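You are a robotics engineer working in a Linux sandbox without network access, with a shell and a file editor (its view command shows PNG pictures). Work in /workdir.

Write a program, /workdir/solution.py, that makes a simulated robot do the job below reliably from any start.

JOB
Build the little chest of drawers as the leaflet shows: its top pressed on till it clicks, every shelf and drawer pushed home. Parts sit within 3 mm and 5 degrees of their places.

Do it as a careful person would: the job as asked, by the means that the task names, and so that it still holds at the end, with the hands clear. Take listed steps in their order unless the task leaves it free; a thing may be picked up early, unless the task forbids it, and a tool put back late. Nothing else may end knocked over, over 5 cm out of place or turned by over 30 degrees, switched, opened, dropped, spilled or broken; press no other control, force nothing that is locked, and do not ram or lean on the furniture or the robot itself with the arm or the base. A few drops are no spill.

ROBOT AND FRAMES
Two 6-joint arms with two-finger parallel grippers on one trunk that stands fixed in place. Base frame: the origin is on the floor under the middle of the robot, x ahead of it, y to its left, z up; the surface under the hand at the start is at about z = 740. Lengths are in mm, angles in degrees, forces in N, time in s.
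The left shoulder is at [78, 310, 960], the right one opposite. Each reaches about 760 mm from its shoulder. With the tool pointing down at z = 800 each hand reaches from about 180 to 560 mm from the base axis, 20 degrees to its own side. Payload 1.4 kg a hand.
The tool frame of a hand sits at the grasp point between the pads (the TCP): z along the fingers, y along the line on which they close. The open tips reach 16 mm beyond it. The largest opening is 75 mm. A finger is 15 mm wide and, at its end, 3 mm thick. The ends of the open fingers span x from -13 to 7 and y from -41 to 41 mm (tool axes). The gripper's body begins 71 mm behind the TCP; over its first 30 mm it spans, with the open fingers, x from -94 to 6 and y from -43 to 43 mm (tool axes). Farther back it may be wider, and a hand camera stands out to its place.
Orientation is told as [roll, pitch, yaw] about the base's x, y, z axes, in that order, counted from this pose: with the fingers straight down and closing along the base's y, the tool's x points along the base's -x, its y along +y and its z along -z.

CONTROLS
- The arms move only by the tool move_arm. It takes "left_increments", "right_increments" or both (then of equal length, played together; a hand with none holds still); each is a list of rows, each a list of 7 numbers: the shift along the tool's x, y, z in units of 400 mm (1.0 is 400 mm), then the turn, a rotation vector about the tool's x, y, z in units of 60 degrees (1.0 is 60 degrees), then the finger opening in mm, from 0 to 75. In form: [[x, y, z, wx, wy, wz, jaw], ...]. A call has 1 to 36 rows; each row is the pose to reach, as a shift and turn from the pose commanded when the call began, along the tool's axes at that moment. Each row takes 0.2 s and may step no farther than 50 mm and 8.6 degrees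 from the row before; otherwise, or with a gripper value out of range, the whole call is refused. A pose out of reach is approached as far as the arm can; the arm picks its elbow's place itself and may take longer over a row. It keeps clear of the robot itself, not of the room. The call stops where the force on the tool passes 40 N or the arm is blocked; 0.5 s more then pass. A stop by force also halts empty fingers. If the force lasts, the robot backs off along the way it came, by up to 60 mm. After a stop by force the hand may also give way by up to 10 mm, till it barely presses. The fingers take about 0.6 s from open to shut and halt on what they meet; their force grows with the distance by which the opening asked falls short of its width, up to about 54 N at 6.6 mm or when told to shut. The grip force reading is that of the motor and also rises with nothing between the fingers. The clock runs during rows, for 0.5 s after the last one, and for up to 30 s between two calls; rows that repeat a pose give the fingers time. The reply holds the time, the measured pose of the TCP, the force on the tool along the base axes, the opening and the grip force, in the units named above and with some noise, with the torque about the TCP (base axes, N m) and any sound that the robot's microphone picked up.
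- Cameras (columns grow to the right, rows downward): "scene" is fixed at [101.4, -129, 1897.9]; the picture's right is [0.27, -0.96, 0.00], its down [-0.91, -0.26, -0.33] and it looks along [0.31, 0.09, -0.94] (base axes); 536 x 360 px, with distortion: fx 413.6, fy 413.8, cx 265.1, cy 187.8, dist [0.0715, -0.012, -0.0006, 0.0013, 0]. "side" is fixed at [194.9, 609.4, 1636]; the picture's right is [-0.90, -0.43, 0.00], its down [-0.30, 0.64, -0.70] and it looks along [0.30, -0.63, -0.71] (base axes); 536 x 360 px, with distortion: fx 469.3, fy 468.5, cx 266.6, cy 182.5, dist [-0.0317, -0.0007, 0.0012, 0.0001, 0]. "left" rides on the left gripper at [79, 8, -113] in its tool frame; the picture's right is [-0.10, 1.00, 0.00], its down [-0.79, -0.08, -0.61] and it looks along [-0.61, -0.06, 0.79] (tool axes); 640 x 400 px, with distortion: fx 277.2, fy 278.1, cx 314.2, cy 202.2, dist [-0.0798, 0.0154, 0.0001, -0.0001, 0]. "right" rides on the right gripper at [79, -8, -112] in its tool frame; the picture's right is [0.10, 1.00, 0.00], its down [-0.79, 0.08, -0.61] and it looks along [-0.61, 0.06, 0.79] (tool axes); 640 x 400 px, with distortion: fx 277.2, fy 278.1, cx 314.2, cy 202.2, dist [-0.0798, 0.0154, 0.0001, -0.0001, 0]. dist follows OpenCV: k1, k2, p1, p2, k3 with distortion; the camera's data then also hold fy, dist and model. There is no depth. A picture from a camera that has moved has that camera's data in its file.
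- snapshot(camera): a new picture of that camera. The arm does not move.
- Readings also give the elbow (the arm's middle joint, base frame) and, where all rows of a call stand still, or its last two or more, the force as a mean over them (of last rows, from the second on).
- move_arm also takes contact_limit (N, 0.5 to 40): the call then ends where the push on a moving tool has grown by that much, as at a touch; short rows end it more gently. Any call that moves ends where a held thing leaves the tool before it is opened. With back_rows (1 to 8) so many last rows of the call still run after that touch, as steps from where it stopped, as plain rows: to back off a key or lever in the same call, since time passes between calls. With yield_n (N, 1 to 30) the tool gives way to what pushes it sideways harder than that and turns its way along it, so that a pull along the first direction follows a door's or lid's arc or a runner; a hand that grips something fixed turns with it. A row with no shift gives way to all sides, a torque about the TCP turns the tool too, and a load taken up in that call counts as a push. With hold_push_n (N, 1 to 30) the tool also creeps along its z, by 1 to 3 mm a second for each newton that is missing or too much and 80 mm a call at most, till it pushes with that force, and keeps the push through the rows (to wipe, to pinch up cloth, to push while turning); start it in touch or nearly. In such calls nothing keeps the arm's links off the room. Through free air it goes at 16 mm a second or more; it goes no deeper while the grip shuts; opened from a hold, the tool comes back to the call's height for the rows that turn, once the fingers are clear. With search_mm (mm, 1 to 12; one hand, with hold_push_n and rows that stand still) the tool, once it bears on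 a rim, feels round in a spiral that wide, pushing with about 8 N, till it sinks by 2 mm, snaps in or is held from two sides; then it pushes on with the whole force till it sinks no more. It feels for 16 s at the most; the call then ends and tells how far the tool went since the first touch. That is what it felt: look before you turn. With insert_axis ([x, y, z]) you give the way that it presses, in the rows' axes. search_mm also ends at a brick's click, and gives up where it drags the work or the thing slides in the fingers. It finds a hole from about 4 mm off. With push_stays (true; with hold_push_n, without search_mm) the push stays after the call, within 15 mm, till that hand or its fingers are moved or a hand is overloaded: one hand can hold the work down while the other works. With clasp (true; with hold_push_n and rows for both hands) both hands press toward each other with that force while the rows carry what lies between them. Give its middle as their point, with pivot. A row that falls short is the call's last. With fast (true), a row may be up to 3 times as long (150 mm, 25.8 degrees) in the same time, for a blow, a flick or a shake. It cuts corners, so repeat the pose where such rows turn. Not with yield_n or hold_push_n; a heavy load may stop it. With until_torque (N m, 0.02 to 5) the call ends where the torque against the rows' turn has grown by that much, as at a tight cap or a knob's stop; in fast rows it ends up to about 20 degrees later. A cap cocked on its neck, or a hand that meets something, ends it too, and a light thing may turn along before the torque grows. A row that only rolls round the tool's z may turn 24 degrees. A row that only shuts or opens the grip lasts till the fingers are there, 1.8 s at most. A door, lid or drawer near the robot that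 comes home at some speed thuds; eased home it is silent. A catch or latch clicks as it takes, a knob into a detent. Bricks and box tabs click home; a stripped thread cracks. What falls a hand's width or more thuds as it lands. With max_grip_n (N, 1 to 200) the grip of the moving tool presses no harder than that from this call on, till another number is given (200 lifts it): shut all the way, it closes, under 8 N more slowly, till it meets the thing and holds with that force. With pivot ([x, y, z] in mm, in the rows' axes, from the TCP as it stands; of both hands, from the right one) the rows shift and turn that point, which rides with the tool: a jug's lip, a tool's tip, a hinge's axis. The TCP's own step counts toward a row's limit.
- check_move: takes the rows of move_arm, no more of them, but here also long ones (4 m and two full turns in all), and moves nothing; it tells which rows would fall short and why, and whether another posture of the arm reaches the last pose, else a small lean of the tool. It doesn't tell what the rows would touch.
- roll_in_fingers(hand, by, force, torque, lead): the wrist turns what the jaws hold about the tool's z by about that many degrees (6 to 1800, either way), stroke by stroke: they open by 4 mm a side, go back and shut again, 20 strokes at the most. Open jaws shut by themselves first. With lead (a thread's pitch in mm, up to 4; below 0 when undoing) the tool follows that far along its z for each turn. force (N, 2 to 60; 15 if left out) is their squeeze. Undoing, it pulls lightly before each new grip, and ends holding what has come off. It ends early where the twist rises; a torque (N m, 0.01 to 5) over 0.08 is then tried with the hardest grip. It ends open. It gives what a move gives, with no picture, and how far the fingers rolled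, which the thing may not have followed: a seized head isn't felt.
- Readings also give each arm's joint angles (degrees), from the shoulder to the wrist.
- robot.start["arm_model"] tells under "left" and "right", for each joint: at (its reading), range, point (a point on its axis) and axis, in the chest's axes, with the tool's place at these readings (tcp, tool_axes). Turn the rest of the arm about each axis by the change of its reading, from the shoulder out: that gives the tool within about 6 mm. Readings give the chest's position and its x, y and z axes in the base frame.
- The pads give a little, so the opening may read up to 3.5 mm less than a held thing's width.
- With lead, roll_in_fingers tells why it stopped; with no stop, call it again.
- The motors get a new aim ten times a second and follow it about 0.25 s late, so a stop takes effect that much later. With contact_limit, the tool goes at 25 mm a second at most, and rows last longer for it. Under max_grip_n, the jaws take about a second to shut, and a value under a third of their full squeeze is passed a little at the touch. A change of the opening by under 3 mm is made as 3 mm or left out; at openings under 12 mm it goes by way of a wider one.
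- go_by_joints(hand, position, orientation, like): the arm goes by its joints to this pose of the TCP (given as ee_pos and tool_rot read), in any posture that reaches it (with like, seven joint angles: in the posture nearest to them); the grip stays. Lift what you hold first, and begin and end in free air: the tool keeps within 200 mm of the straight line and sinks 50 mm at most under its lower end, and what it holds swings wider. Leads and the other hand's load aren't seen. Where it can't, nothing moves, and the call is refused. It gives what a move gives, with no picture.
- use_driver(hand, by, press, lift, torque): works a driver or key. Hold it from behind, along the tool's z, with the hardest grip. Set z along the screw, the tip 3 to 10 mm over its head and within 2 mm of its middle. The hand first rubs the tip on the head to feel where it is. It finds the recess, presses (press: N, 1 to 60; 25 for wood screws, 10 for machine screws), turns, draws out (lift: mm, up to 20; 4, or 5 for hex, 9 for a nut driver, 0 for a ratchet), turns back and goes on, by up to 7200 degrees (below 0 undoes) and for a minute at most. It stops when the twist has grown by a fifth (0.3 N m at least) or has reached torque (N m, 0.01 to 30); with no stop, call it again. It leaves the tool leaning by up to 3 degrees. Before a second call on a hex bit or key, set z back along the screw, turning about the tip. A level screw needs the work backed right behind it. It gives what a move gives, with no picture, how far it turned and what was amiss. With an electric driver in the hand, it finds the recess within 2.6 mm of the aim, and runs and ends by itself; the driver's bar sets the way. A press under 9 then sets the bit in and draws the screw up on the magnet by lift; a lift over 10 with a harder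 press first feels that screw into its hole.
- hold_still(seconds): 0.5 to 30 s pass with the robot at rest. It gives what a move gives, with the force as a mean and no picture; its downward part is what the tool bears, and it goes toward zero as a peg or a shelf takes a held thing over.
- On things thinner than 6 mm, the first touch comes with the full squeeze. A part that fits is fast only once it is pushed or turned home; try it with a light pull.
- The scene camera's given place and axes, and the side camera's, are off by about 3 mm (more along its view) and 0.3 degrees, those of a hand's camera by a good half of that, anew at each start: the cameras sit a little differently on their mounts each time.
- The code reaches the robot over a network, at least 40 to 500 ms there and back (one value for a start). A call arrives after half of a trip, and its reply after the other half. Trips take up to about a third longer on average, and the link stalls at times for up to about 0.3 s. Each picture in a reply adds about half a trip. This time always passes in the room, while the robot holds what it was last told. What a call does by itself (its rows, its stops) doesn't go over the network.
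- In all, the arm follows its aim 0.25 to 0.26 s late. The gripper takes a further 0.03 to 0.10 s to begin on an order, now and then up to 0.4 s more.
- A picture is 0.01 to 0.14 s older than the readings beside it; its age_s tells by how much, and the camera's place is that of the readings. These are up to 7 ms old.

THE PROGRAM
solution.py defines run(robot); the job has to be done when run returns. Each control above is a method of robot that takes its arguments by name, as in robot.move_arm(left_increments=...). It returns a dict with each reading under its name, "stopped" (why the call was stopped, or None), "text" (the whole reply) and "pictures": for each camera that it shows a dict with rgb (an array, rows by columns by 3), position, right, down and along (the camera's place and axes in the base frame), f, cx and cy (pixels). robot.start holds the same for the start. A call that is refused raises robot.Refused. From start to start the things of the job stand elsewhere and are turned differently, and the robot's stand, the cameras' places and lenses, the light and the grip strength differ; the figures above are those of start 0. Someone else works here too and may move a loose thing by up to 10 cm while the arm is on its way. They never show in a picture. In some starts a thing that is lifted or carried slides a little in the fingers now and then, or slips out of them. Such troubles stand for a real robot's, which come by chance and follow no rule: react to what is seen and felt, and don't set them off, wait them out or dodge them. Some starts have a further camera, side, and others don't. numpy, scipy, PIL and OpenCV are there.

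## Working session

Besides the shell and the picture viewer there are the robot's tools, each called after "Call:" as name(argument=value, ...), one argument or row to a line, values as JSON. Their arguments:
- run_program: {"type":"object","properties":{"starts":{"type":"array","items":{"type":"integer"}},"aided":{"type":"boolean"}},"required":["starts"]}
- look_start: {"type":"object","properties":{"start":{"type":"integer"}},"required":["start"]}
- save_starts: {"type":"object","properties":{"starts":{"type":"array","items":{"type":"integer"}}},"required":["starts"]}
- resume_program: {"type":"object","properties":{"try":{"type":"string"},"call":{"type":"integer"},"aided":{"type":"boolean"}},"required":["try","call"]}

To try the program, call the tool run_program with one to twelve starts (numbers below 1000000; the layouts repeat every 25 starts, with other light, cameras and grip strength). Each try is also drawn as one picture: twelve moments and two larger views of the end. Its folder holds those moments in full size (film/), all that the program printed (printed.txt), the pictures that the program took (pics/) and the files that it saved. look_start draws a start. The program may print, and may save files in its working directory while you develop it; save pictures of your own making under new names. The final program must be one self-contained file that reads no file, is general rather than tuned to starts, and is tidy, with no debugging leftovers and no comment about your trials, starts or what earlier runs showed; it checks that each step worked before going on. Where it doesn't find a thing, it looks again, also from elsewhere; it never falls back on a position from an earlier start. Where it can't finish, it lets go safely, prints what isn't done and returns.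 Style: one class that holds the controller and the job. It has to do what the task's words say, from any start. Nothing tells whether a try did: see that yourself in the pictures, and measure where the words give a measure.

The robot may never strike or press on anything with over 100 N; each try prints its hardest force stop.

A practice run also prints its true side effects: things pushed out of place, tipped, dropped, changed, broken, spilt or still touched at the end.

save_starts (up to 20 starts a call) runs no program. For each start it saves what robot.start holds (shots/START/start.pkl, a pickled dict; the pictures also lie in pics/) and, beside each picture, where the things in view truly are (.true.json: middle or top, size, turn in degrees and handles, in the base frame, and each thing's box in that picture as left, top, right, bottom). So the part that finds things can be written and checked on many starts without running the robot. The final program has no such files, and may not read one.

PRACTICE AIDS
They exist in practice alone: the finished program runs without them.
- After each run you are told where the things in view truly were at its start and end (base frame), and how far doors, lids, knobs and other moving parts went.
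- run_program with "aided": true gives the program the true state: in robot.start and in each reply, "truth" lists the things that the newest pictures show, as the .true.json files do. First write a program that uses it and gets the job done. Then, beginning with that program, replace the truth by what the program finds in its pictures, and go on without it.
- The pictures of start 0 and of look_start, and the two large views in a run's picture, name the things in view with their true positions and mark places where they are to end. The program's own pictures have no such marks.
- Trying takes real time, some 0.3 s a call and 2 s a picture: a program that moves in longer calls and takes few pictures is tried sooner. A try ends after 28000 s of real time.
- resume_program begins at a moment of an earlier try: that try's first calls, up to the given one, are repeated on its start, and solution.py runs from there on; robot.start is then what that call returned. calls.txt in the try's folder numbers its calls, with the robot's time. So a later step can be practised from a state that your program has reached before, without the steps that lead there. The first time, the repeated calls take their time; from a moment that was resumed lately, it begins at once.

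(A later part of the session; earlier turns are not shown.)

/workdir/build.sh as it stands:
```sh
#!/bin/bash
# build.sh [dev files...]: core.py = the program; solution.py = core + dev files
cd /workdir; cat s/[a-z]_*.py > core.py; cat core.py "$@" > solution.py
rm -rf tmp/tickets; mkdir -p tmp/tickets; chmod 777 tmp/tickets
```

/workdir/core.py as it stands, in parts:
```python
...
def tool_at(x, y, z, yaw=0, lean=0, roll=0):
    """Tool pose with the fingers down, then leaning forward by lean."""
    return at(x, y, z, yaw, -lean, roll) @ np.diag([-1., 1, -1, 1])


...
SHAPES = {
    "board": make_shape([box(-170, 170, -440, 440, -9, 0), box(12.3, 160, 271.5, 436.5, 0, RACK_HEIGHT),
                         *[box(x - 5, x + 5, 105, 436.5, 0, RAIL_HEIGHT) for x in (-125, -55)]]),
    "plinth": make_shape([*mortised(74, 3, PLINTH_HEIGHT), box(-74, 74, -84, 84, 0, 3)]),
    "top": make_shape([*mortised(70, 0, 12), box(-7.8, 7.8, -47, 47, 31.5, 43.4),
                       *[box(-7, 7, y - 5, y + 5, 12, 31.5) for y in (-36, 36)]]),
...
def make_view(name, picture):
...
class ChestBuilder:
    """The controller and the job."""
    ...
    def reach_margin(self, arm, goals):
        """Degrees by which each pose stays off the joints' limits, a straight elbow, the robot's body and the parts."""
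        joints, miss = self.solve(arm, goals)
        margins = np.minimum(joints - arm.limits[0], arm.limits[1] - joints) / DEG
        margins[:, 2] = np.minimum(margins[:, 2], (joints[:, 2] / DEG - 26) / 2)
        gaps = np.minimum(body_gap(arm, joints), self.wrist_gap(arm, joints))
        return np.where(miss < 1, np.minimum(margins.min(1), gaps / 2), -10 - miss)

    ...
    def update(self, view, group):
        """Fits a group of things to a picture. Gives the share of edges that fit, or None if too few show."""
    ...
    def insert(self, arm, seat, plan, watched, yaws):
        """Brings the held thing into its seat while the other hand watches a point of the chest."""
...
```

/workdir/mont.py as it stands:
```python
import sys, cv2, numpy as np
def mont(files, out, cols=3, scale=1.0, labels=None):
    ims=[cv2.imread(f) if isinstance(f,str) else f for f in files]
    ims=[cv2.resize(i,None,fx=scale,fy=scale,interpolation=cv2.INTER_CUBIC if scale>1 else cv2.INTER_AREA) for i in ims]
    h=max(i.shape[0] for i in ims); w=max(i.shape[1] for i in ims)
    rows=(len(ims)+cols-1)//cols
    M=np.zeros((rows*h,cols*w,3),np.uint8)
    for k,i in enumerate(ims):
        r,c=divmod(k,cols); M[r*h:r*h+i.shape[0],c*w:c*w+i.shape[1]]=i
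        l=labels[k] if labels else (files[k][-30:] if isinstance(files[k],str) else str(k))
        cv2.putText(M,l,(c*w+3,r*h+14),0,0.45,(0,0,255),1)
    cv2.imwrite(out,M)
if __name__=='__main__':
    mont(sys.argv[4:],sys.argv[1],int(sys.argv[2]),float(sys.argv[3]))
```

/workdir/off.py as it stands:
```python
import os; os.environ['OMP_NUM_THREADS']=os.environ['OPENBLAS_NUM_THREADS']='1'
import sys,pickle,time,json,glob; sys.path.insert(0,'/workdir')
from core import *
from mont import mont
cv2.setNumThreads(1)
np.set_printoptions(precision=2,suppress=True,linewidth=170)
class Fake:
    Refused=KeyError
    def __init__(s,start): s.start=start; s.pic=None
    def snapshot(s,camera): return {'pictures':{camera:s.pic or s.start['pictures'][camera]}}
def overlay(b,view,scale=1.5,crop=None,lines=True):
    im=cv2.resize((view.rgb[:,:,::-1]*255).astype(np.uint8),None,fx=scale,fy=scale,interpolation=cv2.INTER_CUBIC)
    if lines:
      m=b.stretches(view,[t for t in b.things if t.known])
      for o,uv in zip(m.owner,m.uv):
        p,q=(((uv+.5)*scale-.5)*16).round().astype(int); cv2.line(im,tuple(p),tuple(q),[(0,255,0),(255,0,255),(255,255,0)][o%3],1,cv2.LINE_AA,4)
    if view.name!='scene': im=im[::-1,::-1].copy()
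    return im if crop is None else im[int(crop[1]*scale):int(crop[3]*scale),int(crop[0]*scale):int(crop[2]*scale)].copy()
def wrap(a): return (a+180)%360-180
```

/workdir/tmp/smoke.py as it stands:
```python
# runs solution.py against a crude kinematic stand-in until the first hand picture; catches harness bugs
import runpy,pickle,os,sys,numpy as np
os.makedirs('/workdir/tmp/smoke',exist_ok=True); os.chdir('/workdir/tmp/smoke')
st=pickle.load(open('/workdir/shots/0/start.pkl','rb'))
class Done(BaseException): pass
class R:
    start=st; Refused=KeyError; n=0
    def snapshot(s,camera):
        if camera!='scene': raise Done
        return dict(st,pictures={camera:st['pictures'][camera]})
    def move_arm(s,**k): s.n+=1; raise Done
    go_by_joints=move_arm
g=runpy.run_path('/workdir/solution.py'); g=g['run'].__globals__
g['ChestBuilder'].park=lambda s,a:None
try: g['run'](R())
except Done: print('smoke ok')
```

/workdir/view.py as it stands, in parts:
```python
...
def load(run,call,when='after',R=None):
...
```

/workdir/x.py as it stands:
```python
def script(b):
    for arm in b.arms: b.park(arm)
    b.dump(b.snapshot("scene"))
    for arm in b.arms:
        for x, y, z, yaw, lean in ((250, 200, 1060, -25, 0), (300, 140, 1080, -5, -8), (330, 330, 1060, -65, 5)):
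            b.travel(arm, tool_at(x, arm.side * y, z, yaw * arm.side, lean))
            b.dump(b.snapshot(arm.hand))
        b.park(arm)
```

Call:
run_program(
  starts=[2225,2226,2227,2228,2229,2230,2231,2232],
  aided=true,
)

```text
start 2225: the program ran to its end; ended at 9 s after 5 calls; force stops 0; side effects: none; picture: runs/040_start2225/film.png
truly, at the start (base frame, mm): chest side middle [556.0, 228.0, 833.0], turned -90.0 degrees; chest divider middle [550.0, 184.0, 833.0], turned -90.0 degrees; chest side middle [556.0, 140.0, 833.0], turned -90.0 degrees; chest back panel middle [550.0, 267.0, 820.0], turned 0.0 degrees; chest shelf middle [375.0, 250.0, 761.0], turned -90.0 degrees; chest shelf middle [375.0, 164.0, 761.0], turned -90.0 degrees; chest shelf middle [375.0, 78.0, 761.0], turned -90.0 degrees; chest shelf middle [375.0, -8.0, 761.0], turned -90.0 degrees; blue screw drawer middle [439.0, -551.0, 768.0], turned 160.0 degrees; blue screw drawer middle [542.0, -310.0, 768.0], turned -90.0 degrees; yellow screw drawer middle [381.0, -281.0, 768.0], turned -16.0 degrees; yellow screw drawer middle [552.0, -557.0, 768.0], turned -156.0 degrees; red screw drawer middle [543.0, -395.0, 768.0], turned -90.0 degrees; red screw drawer middle [383.0, -395.0, 768.0], turned -90.0 degrees; chest top middle [545.0, 27.0, 771.0], turned 0.0 degrees; chest parts board middle [465.0, -150.0, 755.0], turned -90.0 degrees
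truly, at the end (base frame, mm): chest side middle [556.0, 228.0, 833.0], turned -90.0 degrees; chest divider middle [550.0, 184.0, 833.0], turned -90.0 degrees; chest side middle [556.0, 140.0, 833.0], turned -90.0 degrees; chest back panel middle [550.0, 267.0, 820.0], turned 0.0 degrees; chest shelf middle [375.0, 250.0, 761.0], turned -90.0 degrees; chest shelf middle [375.0, 164.0, 761.0], turned -90.0 degrees; chest shelf middle [375.0, 78.0, 761.0], turned -90.0 degrees; chest shelf middle [375.0, -8.0, 761.0], turned -90.0 degrees; blue screw drawer middle [439.0, -551.0, 768.0], turned 160.0 degrees; blue screw drawer middle [542.0, -310.0, 768.0], turned -90.0 degrees; yellow screw drawer middle [381.0, -281.0, 768.0], turned -16.0 degrees; yellow screw drawer middle [552.0, -557.0, 768.0], turned -156.0 degrees; red screw drawer middle [543.0, -395.0, 768.0], turned -90.0 degrees; red screw drawer middle [383.0, -395.0, 768.0], turned -90.0 degrees; chest top middle [545.0, 27.0, 771.0], turned 0.0 degrees
RuntimeError: a pose is out of the left arm's reach

start 2226: the program ran to its end; ended at 6 s after 5 calls; force stops 0; side effects: none; picture: runs/040_start2226/film.png
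truly, at the start (base frame, mm): chest side middle [556.0, 278.0, 833.0], turned -90.0 degrees; chest divider middle [550.0, 234.0, 833.0], turned -90.0 degrees; chest side middle [556.0, 190.0, 833.0], turned -90.0 degrees; chest back panel middle [550.0, 317.0, 820.0], turned 0.0 degrees; chest shelf middle [375.0, 300.0, 761.0], turned -90.0 degrees; chest shelf middle [375.0, 214.0, 761.0], turned -90.0 degrees; chest shelf middle [375.0, 128.0, 761.0], turned -90.0 degrees; chest shelf middle [375.0, 42.0, 761.0], turned -90.0 degrees; blue screw drawer middle [304.0, -359.0, 768.0], turned 165.0 degrees; blue screw drawer middle [542.0, -260.0, 768.0], turned -90.0 degrees; yellow screw drawer middle [373.0, -141.0, 768.0], turned -104.0 degrees; yellow screw drawer middle [523.0, -501.0, 768.0], turned 157.0 degrees; red screw drawer middle [568.0, -357.0, 768.0], turned -75.0 degrees; red screw drawer middle [407.0, -281.0, 768.0], turned 175.0 degrees; chest top middle [545.0, 77.0, 771.0], turned 0.0 degrees; hinge box middle [360.0, -735.0, 748.0], turned -6.0 degrees
truly, at the end (base frame, mm): chest side middle [556.0, 278.0, 833.0], turned -90.0 degrees; chest divider middle [550.0, 234.0, 833.0], turned -90.0 degrees; chest side middle [556.0, 190.0, 833.0], turned -90.0 degrees; chest back panel middle [550.0, 317.0, 820.0], turned 0.0 degrees; chest shelf middle [375.0, 300.0, 761.0], turned -90.0 degrees; chest shelf middle [375.0, 214.0, 761.0], turned -90.0 degrees; chest shelf middle [375.0, 128.0, 761.0], turned -90.0 degrees; chest shelf middle [375.0, 42.0, 761.0], turned -90.0 degrees; blue screw drawer middle [304.0, -359.0, 768.0], turned 165.0 degrees; blue screw drawer middle [542.0, -260.0, 768.0], turned -90.0 degrees; yellow screw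 drawer middle [373.0, -141.0, 768.0], turned -104.0 degrees; yellow screw drawer middle [523.0, -501.0, 768.0], turned 157.0 degrees; red screw drawer middle [568.0, -357.0, 768.0], turned -75.0 degrees; red screw drawer middle [407.0, -281.0, 768.0], turned 175.0 degrees; chest top middle [545.0, 77.0, 771.0], turned 0.0 degrees; hinge box middle [360.0, -735.0, 748.0], turned -6.0 degrees
RuntimeError: a pose is out of the left arm's reach

start 2227: the program ran to its end; ended at 6 s after 5 calls; force stops 0; side effects: none; picture: runs/040_start2227/film.png
truly, at the start (base frame, mm): chest side middle [556.0, 178.0, 833.0], turned -90.0 degrees; chest divider middle [550.0, 134.0, 833.0], turned -90.0 degrees; chest side middle [556.0, 90.0, 833.0], turned -90.0 degrees; chest back panel middle [550.0, 217.0, 820.0], turned 0.0 degrees; chest shelf middle [375.0, 200.0, 761.0], turned -90.0 degrees; chest shelf middle [375.0, 114.0, 761.0], turned -90.0 degrees; chest shelf middle [375.0, 28.0, 761.0], turned -90.0 degrees; chest shelf middle [375.0, -58.0, 761.0], turned -90.0 degrees; blue screw drawer middle [316.0, -536.0, 768.0], turned 164.0 degrees; blue screw drawer middle [542.0, -360.0, 768.0], turned -90.0 degrees; yellow screw drawer middle [382.0, -360.0, 768.0], turned -90.0 degrees; yellow screw drawer middle [545.0, -560.0, 768.0], turned 149.0 degrees; red screw drawer middle [543.0, -445.0, 768.0], turned -90.0 degrees; red screw drawer middle [340.0, -206.0, 768.0], turned 12.0 degrees; chest top middle [545.0, -23.0, 771.0], turned 0.0 degrees; hinge box middle [360.0, -835.0, 748.0], turned -6.0 degrees
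truly, at the end (base frame, mm): chest side middle [556.0, 178.0, 833.0], turned -90.0 degrees; chest divider middle [550.0, 134.0, 833.0], turned -90.0 degrees; chest side middle [556.0, 90.0, 833.0], turned -90.0 degrees; chest back panel middle [550.0, 217.0, 820.0], turned 0.0 degrees; chest shelf middle [375.0, 200.0, 761.0], turned -90.0 degrees; chest shelf middle [375.0, 114.0, 761.0], turned -90.0 degrees; chest shelf middle [375.0, 28.0, 761.0], turned -90.0 degrees; chest shelf middle [375.0, -58.0, 761.0], turned -90.0 degrees; blue screw drawer middle [316.0, -536.0, 768.0], turned 164.0 degrees; blue screw drawer middle [542.0, -360.0, 768.0], turned -90.0 degrees; yellow screw drawer middle [382.0, -360.0, 768.0], turned -90.0 degrees; yellow screw drawer middle [545.0, -560.0, 768.0], turned 149.0 degrees; red screw drawer middle [543.0, -445.0, 768.0], turned -90.0 degrees; red screw drawer middle [340.0, -206.0, 768.0], turned 12.0 degrees; chest top middle [545.0, -23.0, 771.0], turned 0.0 degrees
RuntimeError: a pose is out of the left arm's reach

start 2228: the program ran to its end; ended at 9 s after 5 calls; force stops 0; side effects: none; picture: runs/040_start2228/film.png
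truly, at the start (base frame, mm): chest side middle [556.0, 278.0, 833.0], turned -90.0 degrees; chest divider middle [550.0, 234.0, 833.0], turned -90.0 degrees; chest side middle [556.0, 190.0, 833.0], turned -90.0 degrees; chest back panel middle [550.0, 317.0, 820.0], turned 0.0 degrees; chest shelf middle [375.0, 300.0, 761.0], turned -90.0 degrees; chest shelf middle [375.0, 214.0, 761.0], turned -90.0 degrees; chest shelf middle [375.0, 128.0, 761.0], turned -90.0 degrees; chest shelf middle [375.0, 42.0, 761.0], turned -90.0 degrees; blue screw drawer middle [383.0, -430.0, 768.0], turned -90.0 degrees; blue screw drawer middle [590.0, -281.0, 768.0], turned 108.0 degrees; yellow screw drawer middle [349.0, -501.0, 768.0], turned 91.0 degrees; yellow screw drawer middle [514.0, -478.0, 768.0], turned 174.0 degrees; red screw drawer middle [343.0, -217.0, 768.0], turned 179.0 degrees; red screw drawer middle [629.0, -458.0, 768.0], turned -87.0 degrees; chest top middle [545.0, 77.0, 771.0], turned 0.0 degrees; chest parts board middle [465.0, -100.0, 755.0], turned -90.0 degrees
truly, at the end (base frame, mm): chest side middle [556.0, 278.0, 833.0], turned -90.0 degrees; chest divider middle [550.0, 234.0, 833.0], turned -90.0 degrees; chest side middle [556.0, 190.0, 833.0], turned -90.0 degrees; chest back panel middle [550.0, 317.0, 820.0], turned 0.0 degrees; chest shelf middle [375.0, 300.0, 761.0], turned -90.0 degrees; chest shelf middle [375.0, 214.0, 761.0], turned -90.0 degrees; chest shelf middle [375.0, 128.0, 761.0], turned -90.0 degrees; chest shelf middle [375.0, 42.0, 761.0], turned -90.0 degrees; blue screw drawer middle [383.0, -430.0, 768.0], turned -90.0 degrees; blue screw drawer middle [590.0, -281.0, 768.0], turned 108.0 degrees; yellow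 screw drawer middle [349.0, -501.0, 768.0], turned 91.0 degrees; yellow screw drawer middle [514.0, -478.0, 768.0], turned 174.0 degrees; red screw drawer middle [343.0, -217.0, 768.0], turned 179.0 degrees; red screw drawer middle [629.0, -458.0, 768.0], turned -87.0 degrees; chest top middle [545.0, 77.0, 771.0], turned 0.0 degrees; hinge box middle [360.0, -735.0, 748.0], turned -6.0 degrees
RuntimeError: a pose is out of the left arm's reach

start 2229: the program ran to its end; ended at 9 s after 5 calls; force stops 0; side effects: none; picture: runs/040_start2229/film.png
truly, at the start (base frame, mm): chest side middle [556.0, 178.0, 833.0], turned -90.0 degrees; chest divider middle [550.0, 134.0, 833.0], turned -90.0 degrees; chest side middle [556.0, 90.0, 833.0], turned -90.0 degrees; chest back panel middle [550.0, 217.0, 820.0], turned 0.0 degrees; chest shelf middle [375.0, 200.0, 761.0], turned -90.0 degrees; chest shelf middle [375.0, 114.0, 761.0], turned -90.0 degrees; chest shelf middle [375.0, 28.0, 761.0], turned -90.0 degrees; chest shelf middle [375.0, -58.0, 761.0], turned -90.0 degrees; blue screw drawer middle [374.0, -317.0, 768.0], turned 43.0 degrees; blue screw drawer middle [542.0, -360.0, 768.0], turned -90.0 degrees; yellow screw drawer middle [336.0, -173.0, 768.0], turned 73.0 degrees; yellow screw drawer middle [582.0, -555.0, 768.0], turned -179.0 degrees; red screw drawer middle [543.0, -445.0, 768.0], turned -90.0 degrees; red screw drawer middle [383.0, -445.0, 768.0], turned -90.0 degrees; chest top middle [545.0, -23.0, 771.0], turned 0.0 degrees; chest parts board middle [465.0, -200.0, 755.0], turned -90.0 degrees
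truly, at the end (base frame, mm): chest side middle [556.0, 178.0, 833.0], turned -90.0 degrees; chest divider middle [550.0, 134.0, 833.0], turned -90.0 degrees; chest side middle [556.0, 90.0, 833.0], turned -90.0 degrees; chest back panel middle [550.0, 217.0, 820.0], turned 0.0 degrees; chest shelf middle [375.0, 200.0, 761.0], turned -90.0 degrees; chest shelf middle [375.0, 114.0, 761.0], turned -90.0 degrees; chest shelf middle [375.0, 28.0, 761.0], turned -90.0 degrees; chest shelf middle [375.0, -58.0, 761.0], turned -90.0 degrees; blue screw drawer middle [374.0, -317.0, 768.0], turned 43.0 degrees; blue screw drawer middle [542.0, -360.0, 768.0], turned -90.0 degrees; yellow screw drawer middle [336.0, -173.0, 768.0], turned 73.0 degrees; yellow screw drawer middle [582.0, -555.0, 768.0], turned -179.0 degrees; red screw drawer middle [543.0, -445.0, 768.0], turned -90.0 degrees; red screw drawer middle [383.0, -445.0, 768.0], turned -90.0 degrees; chest top middle [545.0, -23.0, 771.0], turned 0.0 degrees
RuntimeError: a pose is out of the left arm's reach

start 2230: the program ran to its end; ended at 10 s after 5 calls; force stops 0; side effects: none; picture: runs/040_start2230/film.png
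truly, at the start (base frame, mm): chest side middle [556.0, 278.0, 833.0], turned -90.0 degrees; chest divider middle [550.0, 234.0, 833.0], turned -90.0 degrees; chest side middle [556.0, 190.0, 833.0], turned -90.0 degrees; chest back panel middle [550.0, 317.0, 820.0], turned 0.0 degrees; chest shelf middle [375.0, 300.0, 761.0], turned -90.0 degrees; chest shelf middle [375.0, 214.0, 761.0], turned -90.0 degrees; chest shelf middle [375.0, 128.0, 761.0], turned -90.0 degrees; chest shelf middle [375.0, 42.0, 761.0], turned -90.0 degrees; blue screw drawer middle [343.0, -469.0, 768.0], turned -49.0 degrees; blue screw drawer middle [453.0, -264.0, 768.0], turned 86.0 degrees; yellow screw drawer middle [388.0, -147.0, 768.0], turned 149.0 degrees; yellow screw drawer middle [534.0, -492.0, 768.0], turned 152.0 degrees; red screw drawer middle [543.0, -345.0, 768.0], turned -90.0 degrees; red screw drawer middle [383.0, -345.0, 768.0], turned -90.0 degrees; chest top middle [545.0, 77.0, 771.0], turned 0.0 degrees; chest parts board middle [465.0, -100.0, 755.0], turned -90.0 degrees
truly, at the end (base frame, mm): chest side middle [556.0, 278.0, 833.0], turned -90.0 degrees; chest divider middle [550.0, 234.0, 833.0], turned -90.0 degrees; chest side middle [556.0, 190.0, 833.0], turned -90.0 degrees; chest back panel middle [550.0, 317.0, 820.0], turned 0.0 degrees; chest shelf middle [375.0, 300.0, 761.0], turned -90.0 degrees; chest shelf middle [375.0, 214.0, 761.0], turned -90.0 degrees; chest shelf middle [375.0, 128.0, 761.0], turned -90.0 degrees; chest shelf middle [375.0, 42.0, 761.0], turned -90.0 degrees; blue screw drawer middle [343.0, -469.0, 768.0], turned -49.0 degrees; blue screw drawer middle [453.0, -264.0, 768.0], turned 86.0 degrees; yellow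 screw drawer middle [388.0, -147.0, 768.0], turned 149.0 degrees; yellow screw drawer middle [534.0, -492.0, 768.0], turned 152.0 degrees; red screw drawer middle [543.0, -345.0, 768.0], turned -90.0 degrees; red screw drawer middle [383.0, -345.0, 768.0], turned -90.0 degrees; chest top middle [545.0, 77.0, 771.0], turned 0.0 degrees; hinge box middle [360.0, -735.0, 748.0], turned -6.0 degrees
RuntimeError: a pose is out of the left arm's reach

start 2231: the program ran to its end; ended at 6 s after 5 calls; force stops 0; side effects: none; picture: runs/040_start2231/film.png
truly, at the start (base frame, mm): chest side middle [556.0, 278.0, 833.0], turned -90.0 degrees; chest divider middle [550.0, 234.0, 833.0], turned -90.0 degrees; chest side middle [556.0, 190.0, 833.0], turned -90.0 degrees; chest back panel middle [550.0, 317.0, 820.0], turned 0.0 degrees; chest shelf middle [375.0, 300.0, 761.0], turned -90.0 degrees; chest shelf middle [375.0, 214.0, 761.0], turned -90.0 degrees; chest shelf middle [375.0, 128.0, 761.0], turned -90.0 degrees; chest shelf middle [375.0, 42.0, 761.0], turned -90.0 degrees; blue screw drawer middle [373.0, -495.0, 768.0], turned -66.0 degrees; blue screw drawer middle [542.0, -260.0, 768.0], turned -90.0 degrees; yellow screw drawer middle [371.0, -150.0, 768.0], turned -80.0 degrees; yellow screw drawer middle [578.0, -454.0, 768.0], turned 125.0 degrees; red screw drawer middle [543.0, -345.0, 768.0], turned -90.0 degrees; red screw drawer middle [390.0, -302.0, 768.0], turned 50.0 degrees; chest top middle [545.0, 77.0, 771.0], turned 0.0 degrees; hinge box middle [360.0, -735.0, 748.0], turned -6.0 degrees
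truly, at the end (base frame, mm): chest side middle [556.0, 278.0, 833.0], turned -90.0 degrees; chest divider middle [550.0, 234.0, 833.0], turned -90.0 degrees; chest side middle [556.0, 190.0, 833.0], turned -90.0 degrees; chest back panel middle [550.0, 317.0, 820.0], turned 0.0 degrees; chest shelf middle [375.0, 300.0, 761.0], turned -90.0 degrees; chest shelf middle [375.0, 214.0, 761.0], turned -90.0 degrees; chest shelf middle [375.0, 128.0, 761.0], turned -90.0 degrees; chest shelf middle [375.0, 42.0, 761.0], turned -90.0 degrees; blue screw drawer middle [373.0, -495.0, 768.0], turned -66.0 degrees; blue screw drawer middle [542.0, -260.0, 768.0], turned -90.0 degrees; yellow screw drawer middle [371.0, -150.0, 768.0], turned -80.0 degrees; yellow screw drawer middle [578.0, -454.0, 768.0], turned 125.0 degrees; red screw drawer middle [543.0, -345.0, 768.0], turned -90.0 degrees; red screw drawer middle [390.0, -302.0, 768.0], turned 50.0 degrees; chest top middle [545.0, 77.0, 771.0], turned 0.0 degrees; hinge box middle [360.0, -735.0, 748.0], turned -6.0 degrees
RuntimeError: a pose is out of the left arm's reach

start 2232: the program ran to its end; ended at 11 s after 5 calls; force stops 0; side effects: none; picture: runs/040_start2232/film.png
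truly, at the start (base frame, mm): chest side middle [506.0, 328.0, 833.0], turned -90.0 degrees; chest divider middle [500.0, 284.0, 833.0], turned -90.0 degrees; chest side middle [506.0, 240.0, 833.0], turned -90.0 degrees; chest back panel middle [500.0, 367.0, 820.0], turned 0.0 degrees; chest shelf middle [325.0, 350.0, 761.0], turned -90.0 degrees; chest shelf middle [325.0, 264.0, 761.0], turned -90.0 degrees; chest shelf middle [325.0, 178.0, 761.0], turned -90.0 degrees; chest shelf middle [325.0, 92.0, 761.0], turned -90.0 degrees; blue screw drawer middle [296.0, -428.0, 768.0], turned 61.0 degrees; blue screw drawer middle [493.0, -210.0, 768.0], turned -90.0 degrees; yellow screw drawer middle [298.0, -200.0, 768.0], turned 58.0 degrees; yellow screw drawer middle [496.0, -458.0, 768.0], turned -142.0 degrees; red screw drawer middle [494.0, -345.0, 768.0], turned -90.0 degrees; red screw drawer middle [333.0, -295.0, 768.0], turned -90.0 degrees; chest top middle [523.0, 114.0, 771.0], turned -178.0 degrees; chest plinth middle [480.0, -60.0, 761.0], turned -90.0 degrees
truly, at the end (base frame, mm): chest side middle [506.0, 328.0, 833.0], turned -90.0 degrees; chest divider middle [500.0, 284.0, 833.0], turned -90.0 degrees; chest side middle [506.0, 240.0, 833.0], turned -90.0 degrees; chest back panel middle [500.0, 367.0, 820.0], turned 0.0 degrees; chest shelf middle [325.0, 350.0, 761.0], turned -90.0 degrees; chest shelf middle [325.0, 264.0, 761.0], turned -90.0 degrees; chest shelf middle [325.0, 178.0, 761.0], turned -90.0 degrees; chest shelf middle [325.0, 92.0, 761.0], turned -90.0 degrees; blue screw drawer middle [296.0, -428.0, 768.0], turned 61.0 degrees; blue screw drawer middle [493.0, -210.0, 768.0], turned -90.0 degrees; yellow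 screw drawer middle [298.0, -200.0, 768.0], turned 58.0 degrees; yellow screw drawer middle [496.0, -458.0, 768.0], turned -142.0 degrees; red screw drawer middle [494.0, -345.0, 768.0], turned -90.0 degrees; red screw drawer middle [333.0, -295.0, 768.0], turned -90.0 degrees; chest top middle [523.0, 114.0, 771.0], turned -178.0 degrees; hinge box middle [310.0, -685.0, 748.0], turned -6.0 degrees
RuntimeError: a pose is out of the left arm's reach
```

```bash
cd /workdir && cat > tmp/lp.py <<'EOF'
import sys; sys.path.insert(0,'/workdir')
from off import *
st=pickle.load(open('shots/0/start.pkl','rb')); b=ChestBuilder(Fake(st))
for spot in [(250,200,1000,-25,5),(280,200,1020,-25,10),(300,150,1000,-15,5),(300,250,1010,-45,10),(330,330,1010,-65,10),(300,300,1010,-40,10),(280,180,1030,-30,15),(300,120,1010,-10,5)]:
    x,y,z,yaw,lean=spot
    print(spot,[round(float(b.reach_margin(a,[tool_at(x,a.side*y,z,yaw*a.side,lean)])[0])) for a in b.arms])
EOF
python tmp/lp.py
```

```text
(250, 200, 1000, -25, 5) [12, 12]
(280, 200, 1020, -25, 10) [12, 12]
(300, 150, 1000, -15, 5) [12, 12]
(300, 250, 1010, -45, 10) [13, 13]
(330, 330, 1010, -65, 10) [8, 8]
(300, 300, 1010, -40, 10) [12, 12]
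(280, 180, 1030, -30, 15) [15, 15]
(300, 120, 1010, -10, 5) [9, 9]
```

```bash
cd /workdir && sed -i 's/((250, 200, 1060, -25, 0), (300, 140, 1080, -5, -8), (330, 330, 1060, -65, 5))/((280, 180, 1020, -30, 10), (300, 150, 1000, -10, 5), (300, 300, 1010, -50, 10))/' x.py && ./build.sh dev.py x.py && python tmp/smoke.py
```

```text
smoke ok
```

Call:
run_program(
  starts=[2227,2228,2232,2234,2239],
  aided=true,
)

```text
start 2227: the program ran to its end; ended at 34 s after 19 calls; force stops 0; side effects: none; picture: runs/041_start2227/film.png
truly, at the start (base frame, mm): chest side middle [556.0, 178.0, 833.0], turned -90.0 degrees; chest divider middle [550.0, 134.0, 833.0], turned -90.0 degrees; chest side middle [556.0, 90.0, 833.0], turned -90.0 degrees; chest back panel middle [550.0, 217.0, 820.0], turned 0.0 degrees; chest shelf middle [375.0, 200.0, 761.0], turned -90.0 degrees; chest shelf middle [375.0, 114.0, 761.0], turned -90.0 degrees; chest shelf middle [375.0, 28.0, 761.0], turned -90.0 degrees; chest shelf middle [375.0, -58.0, 761.0], turned -90.0 degrees; blue screw drawer middle [316.0, -536.0, 768.0], turned 164.0 degrees; blue screw drawer middle [542.0, -360.0, 768.0], turned -90.0 degrees; yellow screw drawer middle [382.0, -360.0, 768.0], turned -90.0 degrees; yellow screw drawer middle [545.0, -560.0, 768.0], turned 149.0 degrees; red screw drawer middle [543.0, -445.0, 768.0], turned -90.0 degrees; red screw drawer middle [340.0, -206.0, 768.0], turned 12.0 degrees; chest top middle [545.0, -23.0, 771.0], turned 0.0 degrees; hinge box middle [360.0, -835.0, 748.0], turned -6.0 degrees
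truly, at the end (base frame, mm): chest side middle [556.0, 178.0, 833.0], turned -90.0 degrees; chest divider middle [550.0, 134.0, 833.0], turned -90.0 degrees; chest side middle [556.0, 90.0, 833.0], turned -90.0 degrees; chest back panel middle [550.0, 217.0, 820.0], turned 0.0 degrees; chest shelf middle [375.0, 200.0, 761.0], turned -90.0 degrees; chest shelf middle [375.0, 114.0, 761.0], turned -90.0 degrees; chest shelf middle [375.0, 28.0, 761.0], turned -90.0 degrees; chest shelf middle [375.0, -58.0, 761.0], turned -90.0 degrees; blue screw drawer middle [316.0, -536.0, 768.0], turned 164.0 degrees; blue screw drawer middle [542.0, -360.0, 768.0], turned -90.0 degrees; yellow screw drawer middle [382.0, -360.0, 768.0], turned -90.0 degrees; yellow screw drawer middle [545.0, -560.0, 768.0], turned 149.0 degrees; red screw drawer middle [543.0, -445.0, 768.0], turned -90.0 degrees; red screw drawer middle [340.0, -206.0, 768.0], turned 12.0 degrees; chest top middle [545.0, -23.0, 771.0], turned 0.0 degrees

start 2228: the program ran to its end; ended at 39 s after 19 calls; force stops 0; side effects: none; picture: runs/041_start2228/film.png
truly, at the start (base frame, mm): chest side middle [556.0, 278.0, 833.0], turned -90.0 degrees; chest divider middle [550.0, 234.0, 833.0], turned -90.0 degrees; chest side middle [556.0, 190.0, 833.0], turned -90.0 degrees; chest back panel middle [550.0, 317.0, 820.0], turned 0.0 degrees; chest shelf middle [375.0, 300.0, 761.0], turned -90.0 degrees; chest shelf middle [375.0, 214.0, 761.0], turned -90.0 degrees; chest shelf middle [375.0, 128.0, 761.0], turned -90.0 degrees; chest shelf middle [375.0, 42.0, 761.0], turned -90.0 degrees; blue screw drawer middle [383.0, -430.0, 768.0], turned -90.0 degrees;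 blue screw drawer middle [590.0, -281.0, 768.0], turned 108.0 degrees; yellow screw drawer middle [349.0, -501.0, 768.0], turned 91.0 degrees; yellow screw drawer middle [514.0, -478.0, 768.0], turned 174.0 degrees; red screw drawer middle [343.0, -217.0, 768.0], turned 179.0 degrees; red screw drawer middle [629.0, -458.0, 768.0], turned -87.0 degrees; chest top middle [545.0, 77.0, 771.0], turned 0.0 degrees; chest parts board middle [465.0, -100.0, 755.0], turned -90.0 degrees
truly, at the end (base frame, mm): chest side middle [556.0, 278.0, 833.0], turned -90.0 degrees; chest divider middle [550.0, 234.0, 833.0], turned -90.0 degrees; chest side middle [556.0, 190.0, 833.0], turned -90.0 degrees; chest back panel middle [550.0, 317.0, 820.0], turned 0.0 degrees; chest shelf middle [375.0, 300.0, 761.0], turned -90.0 degrees; chest shelf middle [375.0, 214.0, 761.0], turned -90.0 degrees; chest shelf middle [375.0, 128.0, 761.0], turned -90.0 degrees; chest shelf middle [375.0, 42.0, 761.0], turned -90.0 degrees; blue screw drawer middle [383.0, -430.0, 768.0], turned -90.0 degrees; blue screw drawer middle [590.0, -281.0, 768.0], turned 108.0 degrees; yellow screw drawer middle [349.0, -501.0, 768.0], turned 91.0 degrees; yellow screw drawer middle [514.0, -478.0, 768.0], turned 174.0 degrees; red screw drawer middle [343.0, -217.0, 768.0], turned 179.0 degrees; red screw drawer middle [629.0, -458.0, 768.0], turned -87.0 degrees; chest top middle [545.0, 77.0, 771.0], turned 0.0 degrees; hinge box middle [360.0, -735.0, 748.0], turned -6.0 degrees

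start 2232: the program ran to its end; ended at 39 s after 19 calls; force stops 0; side effects: none; picture: runs/041_start2232/film.png
truly, at the start (base frame, mm): chest side middle [506.0, 328.0, 833.0], turned -90.0 degrees; chest divider middle [500.0, 284.0, 833.0], turned -90.0 degrees; chest side middle [506.0, 240.0, 833.0], turned -90.0 degrees; chest back panel middle [500.0, 367.0, 820.0], turned 0.0 degrees; chest shelf middle [325.0, 350.0, 761.0], turned -90.0 degrees; chest shelf middle [325.0, 264.0, 761.0], turned -90.0 degrees; chest shelf middle [325.0, 178.0, 761.0], turned -90.0 degrees; chest shelf middle [325.0, 92.0, 761.0], turned -90.0 degrees; blue screw drawer middle [296.0, -428.0, 768.0], turned 61.0 degrees; blue screw drawer middle [493.0, -210.0, 768.0], turned -90.0 degrees; yellow screw drawer middle [298.0, -200.0, 768.0], turned 58.0 degrees; yellow screw drawer middle [496.0, -458.0, 768.0], turned -142.0 degrees; red screw drawer middle [494.0, -345.0, 768.0], turned -90.0 degrees; red screw drawer middle [333.0, -295.0, 768.0], turned -90.0 degrees; chest top middle [523.0, 114.0, 771.0], turned -178.0 degrees; chest plinth middle [480.0, -60.0, 761.0], turned -90.0 degrees
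truly, at the end (base frame, mm): chest side middle [506.0, 328.0, 833.0], turned -90.0 degrees; chest divider middle [500.0, 284.0, 833.0], turned -90.0 degrees; chest side middle [506.0, 240.0, 833.0], turned -90.0 degrees; chest back panel middle [500.0, 367.0, 820.0], turned 0.0 degrees; chest shelf middle [325.0, 350.0, 761.0], turned -90.0 degrees; chest shelf middle [325.0, 264.0, 761.0], turned -90.0 degrees; chest shelf middle [325.0, 178.0, 761.0], turned -90.0 degrees; chest shelf middle [325.0, 92.0, 761.0], turned -90.0 degrees; blue screw drawer middle [296.0, -428.0, 768.0], turned 61.0 degrees; blue screw drawer middle [493.0, -210.0, 768.0], turned -90.0 degrees; yellow screw drawer middle [298.0, -200.0, 768.0], turned 58.0 degrees; yellow screw drawer middle [496.0, -458.0, 768.0], turned -142.0 degrees; red screw drawer middle [494.0, -345.0, 768.0], turned -90.0 degrees; red screw drawer middle [333.0, -295.0, 768.0], turned -90.0 degrees; chest top middle [523.0, 114.0, 771.0], turned -178.0 degrees; hinge box middle [310.0, -685.0, 748.0], turned -6.0 degrees

start 2234: the program ran to its end; ended at 39 s after 19 calls; force stops 0; side effects: none; picture: runs/041_start2234/film.png
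truly, at the start (base frame, mm): chest side middle [506.0, 278.0, 833.0], turned -90.0 degrees; chest divider middle [500.0, 234.0, 833.0], turned -90.0 degrees; chest side middle [506.0, 190.0, 833.0], turned -90.0 degrees; chest back panel middle [500.0, 317.0, 820.0], turned 0.0 degrees; chest shelf middle [325.0, 300.0, 761.0], turned -90.0 degrees; chest shelf middle [325.0, 214.0, 761.0], turned -90.0 degrees; chest shelf middle [325.0, 128.0, 761.0], turned -90.0 degrees; chest shelf middle [325.0, 42.0, 761.0], turned -90.0 degrees; blue screw drawer middle [299.0, -419.0, 768.0], turned 93.0 degrees; blue screw drawer middle [492.0, -260.0, 768.0], turned -90.0 degrees; yellow screw drawer middle [324.0, -179.0, 768.0], turned 42.0 degrees; yellow screw drawer middle [384.0, -530.0, 768.0], turned -47.0 degrees; red screw drawer middle [493.0, -345.0, 768.0], turned -90.0 degrees; red screw drawer middle [322.0, -336.0, 768.0], turned 93.0 degrees; chest top middle [495.0, 77.0, 771.0], turned 0.0 degrees; chest plinth middle [480.0, -110.0, 761.0], turned -90.0 degrees
truly, at the end (base frame, mm): chest side middle [506.0, 278.0, 833.0], turned -90.0 degrees; chest divider middle [500.0, 234.0, 833.0], turned -90.0 degrees; chest side middle [506.0, 190.0, 833.0], turned -90.0 degrees; chest back panel middle [500.0, 317.0, 820.0], turned 0.0 degrees; chest shelf middle [325.0, 300.0, 761.0], turned -90.0 degrees; chest shelf middle [325.0, 214.0, 761.0], turned -90.0 degrees; chest shelf middle [325.0, 128.0, 761.0], turned -90.0 degrees; chest shelf middle [325.0, 42.0, 761.0], turned -90.0 degrees; blue screw drawer middle [299.0, -419.0, 768.0], turned 93.0 degrees; blue screw drawer middle [492.0, -260.0, 768.0], turned -90.0 degrees; yellow screw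 drawer middle [324.0, -179.0, 768.0], turned 42.0 degrees; yellow screw drawer middle [384.0, -530.0, 768.0], turned -47.0 degrees; red screw drawer middle [493.0, -345.0, 768.0], turned -90.0 degrees; red screw drawer middle [322.0, -336.0, 768.0], turned 93.0 degrees; chest top middle [495.0, 77.0, 771.0], turned 0.0 degrees; hinge box middle [310.0, -735.0, 748.0], turned -6.0 degrees

start 2239: the program ran to its end; ended at 50 s after 19 calls; force stops 0; side effects: none; picture: runs/041_start2239/film.png
truly, at the start (base frame, mm): chest side middle [556.0, 178.0, 833.0], turned -90.0 degrees; chest divider middle [550.0, 134.0, 833.0], turned -90.0 degrees; chest side middle [556.0, 90.0, 833.0], turned -90.0 degrees; chest back panel middle [550.0, 217.0, 820.0], turned 0.0 degrees; chest shelf middle [375.0, 200.0, 761.0], turned -90.0 degrees; chest shelf middle [375.0, 114.0, 761.0], turned -90.0 degrees; chest shelf middle [375.0, 28.0, 761.0], turned -90.0 degrees; chest shelf middle [375.0, -58.0, 761.0], turned -90.0 degrees; blue screw drawer middle [389.0, -576.0, 768.0], turned -69.0 degrees; blue screw drawer middle [355.0, -179.0, 768.0], turned -6.0 degrees; yellow screw drawer middle [364.0, -337.0, 768.0], turned 170.0 degrees; yellow screw drawer middle [542.0, -560.0, 768.0], turned -36.0 degrees; red screw drawer middle [556.0, -363.0, 768.0], turned 61.0 degrees; red screw drawer middle [383.0, -445.0, 768.0], turned -90.0 degrees; chest top middle [545.0, -23.0, 771.0], turned 0.0 degrees; chest parts board middle [465.0, -200.0, 755.0], turned -90.0 degrees
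truly, at the end (base frame, mm): chest side middle [556.0, 178.0, 833.0], turned -90.0 degrees; chest divider middle [550.0, 134.0, 833.0], turned -90.0 degrees; chest side middle [556.0, 90.0, 833.0], turned -90.0 degrees; chest back panel middle [550.0, 217.0, 820.0], turned 0.0 degrees; chest shelf middle [375.0, 200.0, 761.0], turned -90.0 degrees; chest shelf middle [375.0, 114.0, 761.0], turned -90.0 degrees; chest shelf middle [375.0, 28.0, 761.0], turned -90.0 degrees; chest shelf middle [375.0, -58.0, 761.0], turned -90.0 degrees; blue screw drawer middle [389.0, -576.0, 768.0], turned -69.0 degrees; blue screw drawer middle [355.0, -179.0, 768.0], turned -6.0 degrees; yellow screw drawer middle [364.0, -337.0, 768.0], turned 170.0 degrees; yellow screw drawer middle [542.0, -560.0, 768.0], turned -36.0 degrees; red screw drawer middle [556.0, -363.0, 768.0], turned 61.0 degrees; red screw drawer middle [383.0, -445.0, 768.0], turned -90.0 degrees; chest top middle [545.0, -23.0, 771.0], turned 0.0 degrees
```

```bash
cd /workdir && sed -n 1,25p view.py; cat > tmp/fb.py <<'EOF'
import sys; sys.path.insert(0,'/workdir')
from off import *
from PIL import Image
def states(d):
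    f=open(d+'/states.pkl','rb'); out=[]
    while True:
        try: out.append(pickle.load(f))
        except EOFError: return out
def load(d,s):
    b=ChestBuilder.__new__(ChestBuilder); b.__dict__.update(pickle.loads(s['before']))
    for t in b.things: t.shape=SHAPES[t.kind]
    f=glob.glob(d+'/pics/%03d_%s.*'%(s['call'],s['cam'])); f=[x for x in f if not x.endswith('json')][0]
    return b,make_view(s['cam'],dict(s['meta'],rgb=np.array(Image.open(f).convert('RGB'))))
TRUE={2227:(465,-200),2228:(465,-100),2232:(415,-50),2234:(415,-100),2239:(465,-200)}
if __name__=='__main__':
    ims=[]
    for n in (2227,2232):
        d='runs/041_start%d'%n
        for s in states(d)[1:]:
            b,v=load(d,s); ims.append(overlay(b,v,.6,lines=False))
    cv2.imwrite('tmp/a.png',np.vstack([np.hstack(ims[i:i+3]) for i in range(0,len(ims),3)]))
EOF
python tmp/fb.py
```

```text
from off import *
from PIL import Image
def states(run):
    f=open(glob.glob(f'runs/{run}*')[0]+'/states.pkl','rb'); R=[]
    while True:
        try: R.append(pickle.load(f))
        except EOFError: return R
def load(run,call,when='after',R=None):
    d=glob.glob(f'runs/{run}*')[0]; R=R or states(run); k=[i for i,s in enumerate(R) if s['call']==call][-1]; s=R[k]
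    b=ChestBuilder.__new__(ChestBuilder); b.__dict__.update(pickle.loads(s[when]))
    for t in b.things: t.shape=SHAPES[t.kind]
    fs=[x for x in sorted(glob.glob(f"{d}/pics/*_{s['cam']}.json"),key=lambda x:int(os.path.basename(x).split('_')[0])) if '/000_' not in x]
    same=lambda m:np.allclose(m['position'],s['meta']['position'],atol=1e-3) and np.allclose(m['along'],s['meta']['along'],atol=1e-5) and abs(m.get('age_s',0)-s['meta'].get('age_s',0))<1e-6
    f=[min((x for x in fs if same(json.load(open(x)))),key=lambda x:abs(int(os.path.basename(x).split('_')[0])-1.15*call))[:-4]+'png']
    pic=dict(s['meta'],rgb=np.array(Image.open(f[0]).convert('RGB')))
    b.robot=Fake(None); b.robot.pic=pic
    return b,make_view(s['cam'],pic),s
if __name__=='__main__':
    # view.py run cols scale call[b|a|n] ...   (b before, a after, n no lines; 'all' draws lost things too)
    run,cols,scale=sys.argv[1],int(sys.argv[2]),float(sys.argv[3]); R=states(run); ims=[]; crop=None; L=[]
    for c in sys.argv[4:]:
        if ',' in c: crop=[int(x) for x in c.split(',')]; continue
        m=c[-1] if c[-1] in 'abn' else 'a'; b,v,s=load(run,int(c.rstrip('abn')),'before' if m=='b' else 'after',R)
        ims.append(overlay(b,v,scale,crop,m!='n')); L.append(c)
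    mont(ims,'tmp/a.png',cols,labels=L)Traceback (most recent call last):
  File "/workdir/tmp/fb.py", line 20, in <module>
    b,v=load(d,s); ims.append(overlay(b,v,.6,lines=False))
        ~~~~^^^^^
  File "/workdir/tmp/fb.py", line 12, in load
    f=glob.glob(d+'/pics/%03d_%s.*'%(s['call'],s['cam'])); f=[x for x in f if not x.endswith('json')][0]
                                                             ~~~~~~~~~~~~~~~~~~~~~~~~~~~~~~~~~~~~~~~~^^^
IndexError: list index out of range
```

View /workdir/tmp/a.png

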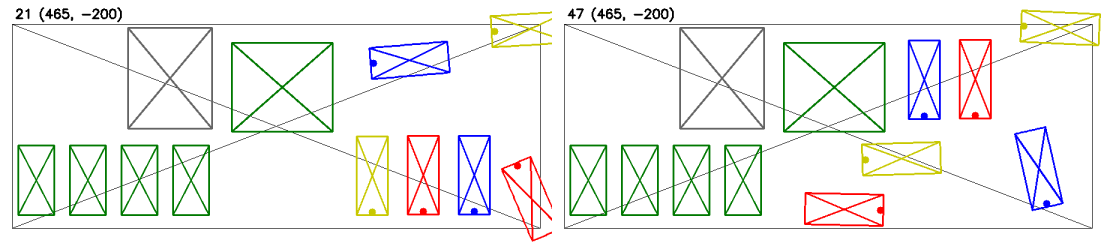

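```bash
cd /workdir && cat > tmp/fb.py <<'EOF'
import sys; sys.path.insert(0,'/workdir')
from view import *
TRUE={2227:(465,-200),2228:(465,-100),2232:(415,-50),2234:(415,-100),2239:(465,-200)}
if __name__=='__main__':
    ims=[]
    for n in (2227,2232):
        run='041_start%d'%n; R=states(run)
        for s in R[1:]:
            b,v,_=load(run,s['call'],'before',R); ims.append(overlay(b,v,.6,lines=False))
    cv2.imwrite('tmp/a.png',np.vstack([np.hstack(ims[i:i+3]) for i in range(0,len(ims),3)]))
EOF
python tmp/fb.py && echo done
```

```text
done
```

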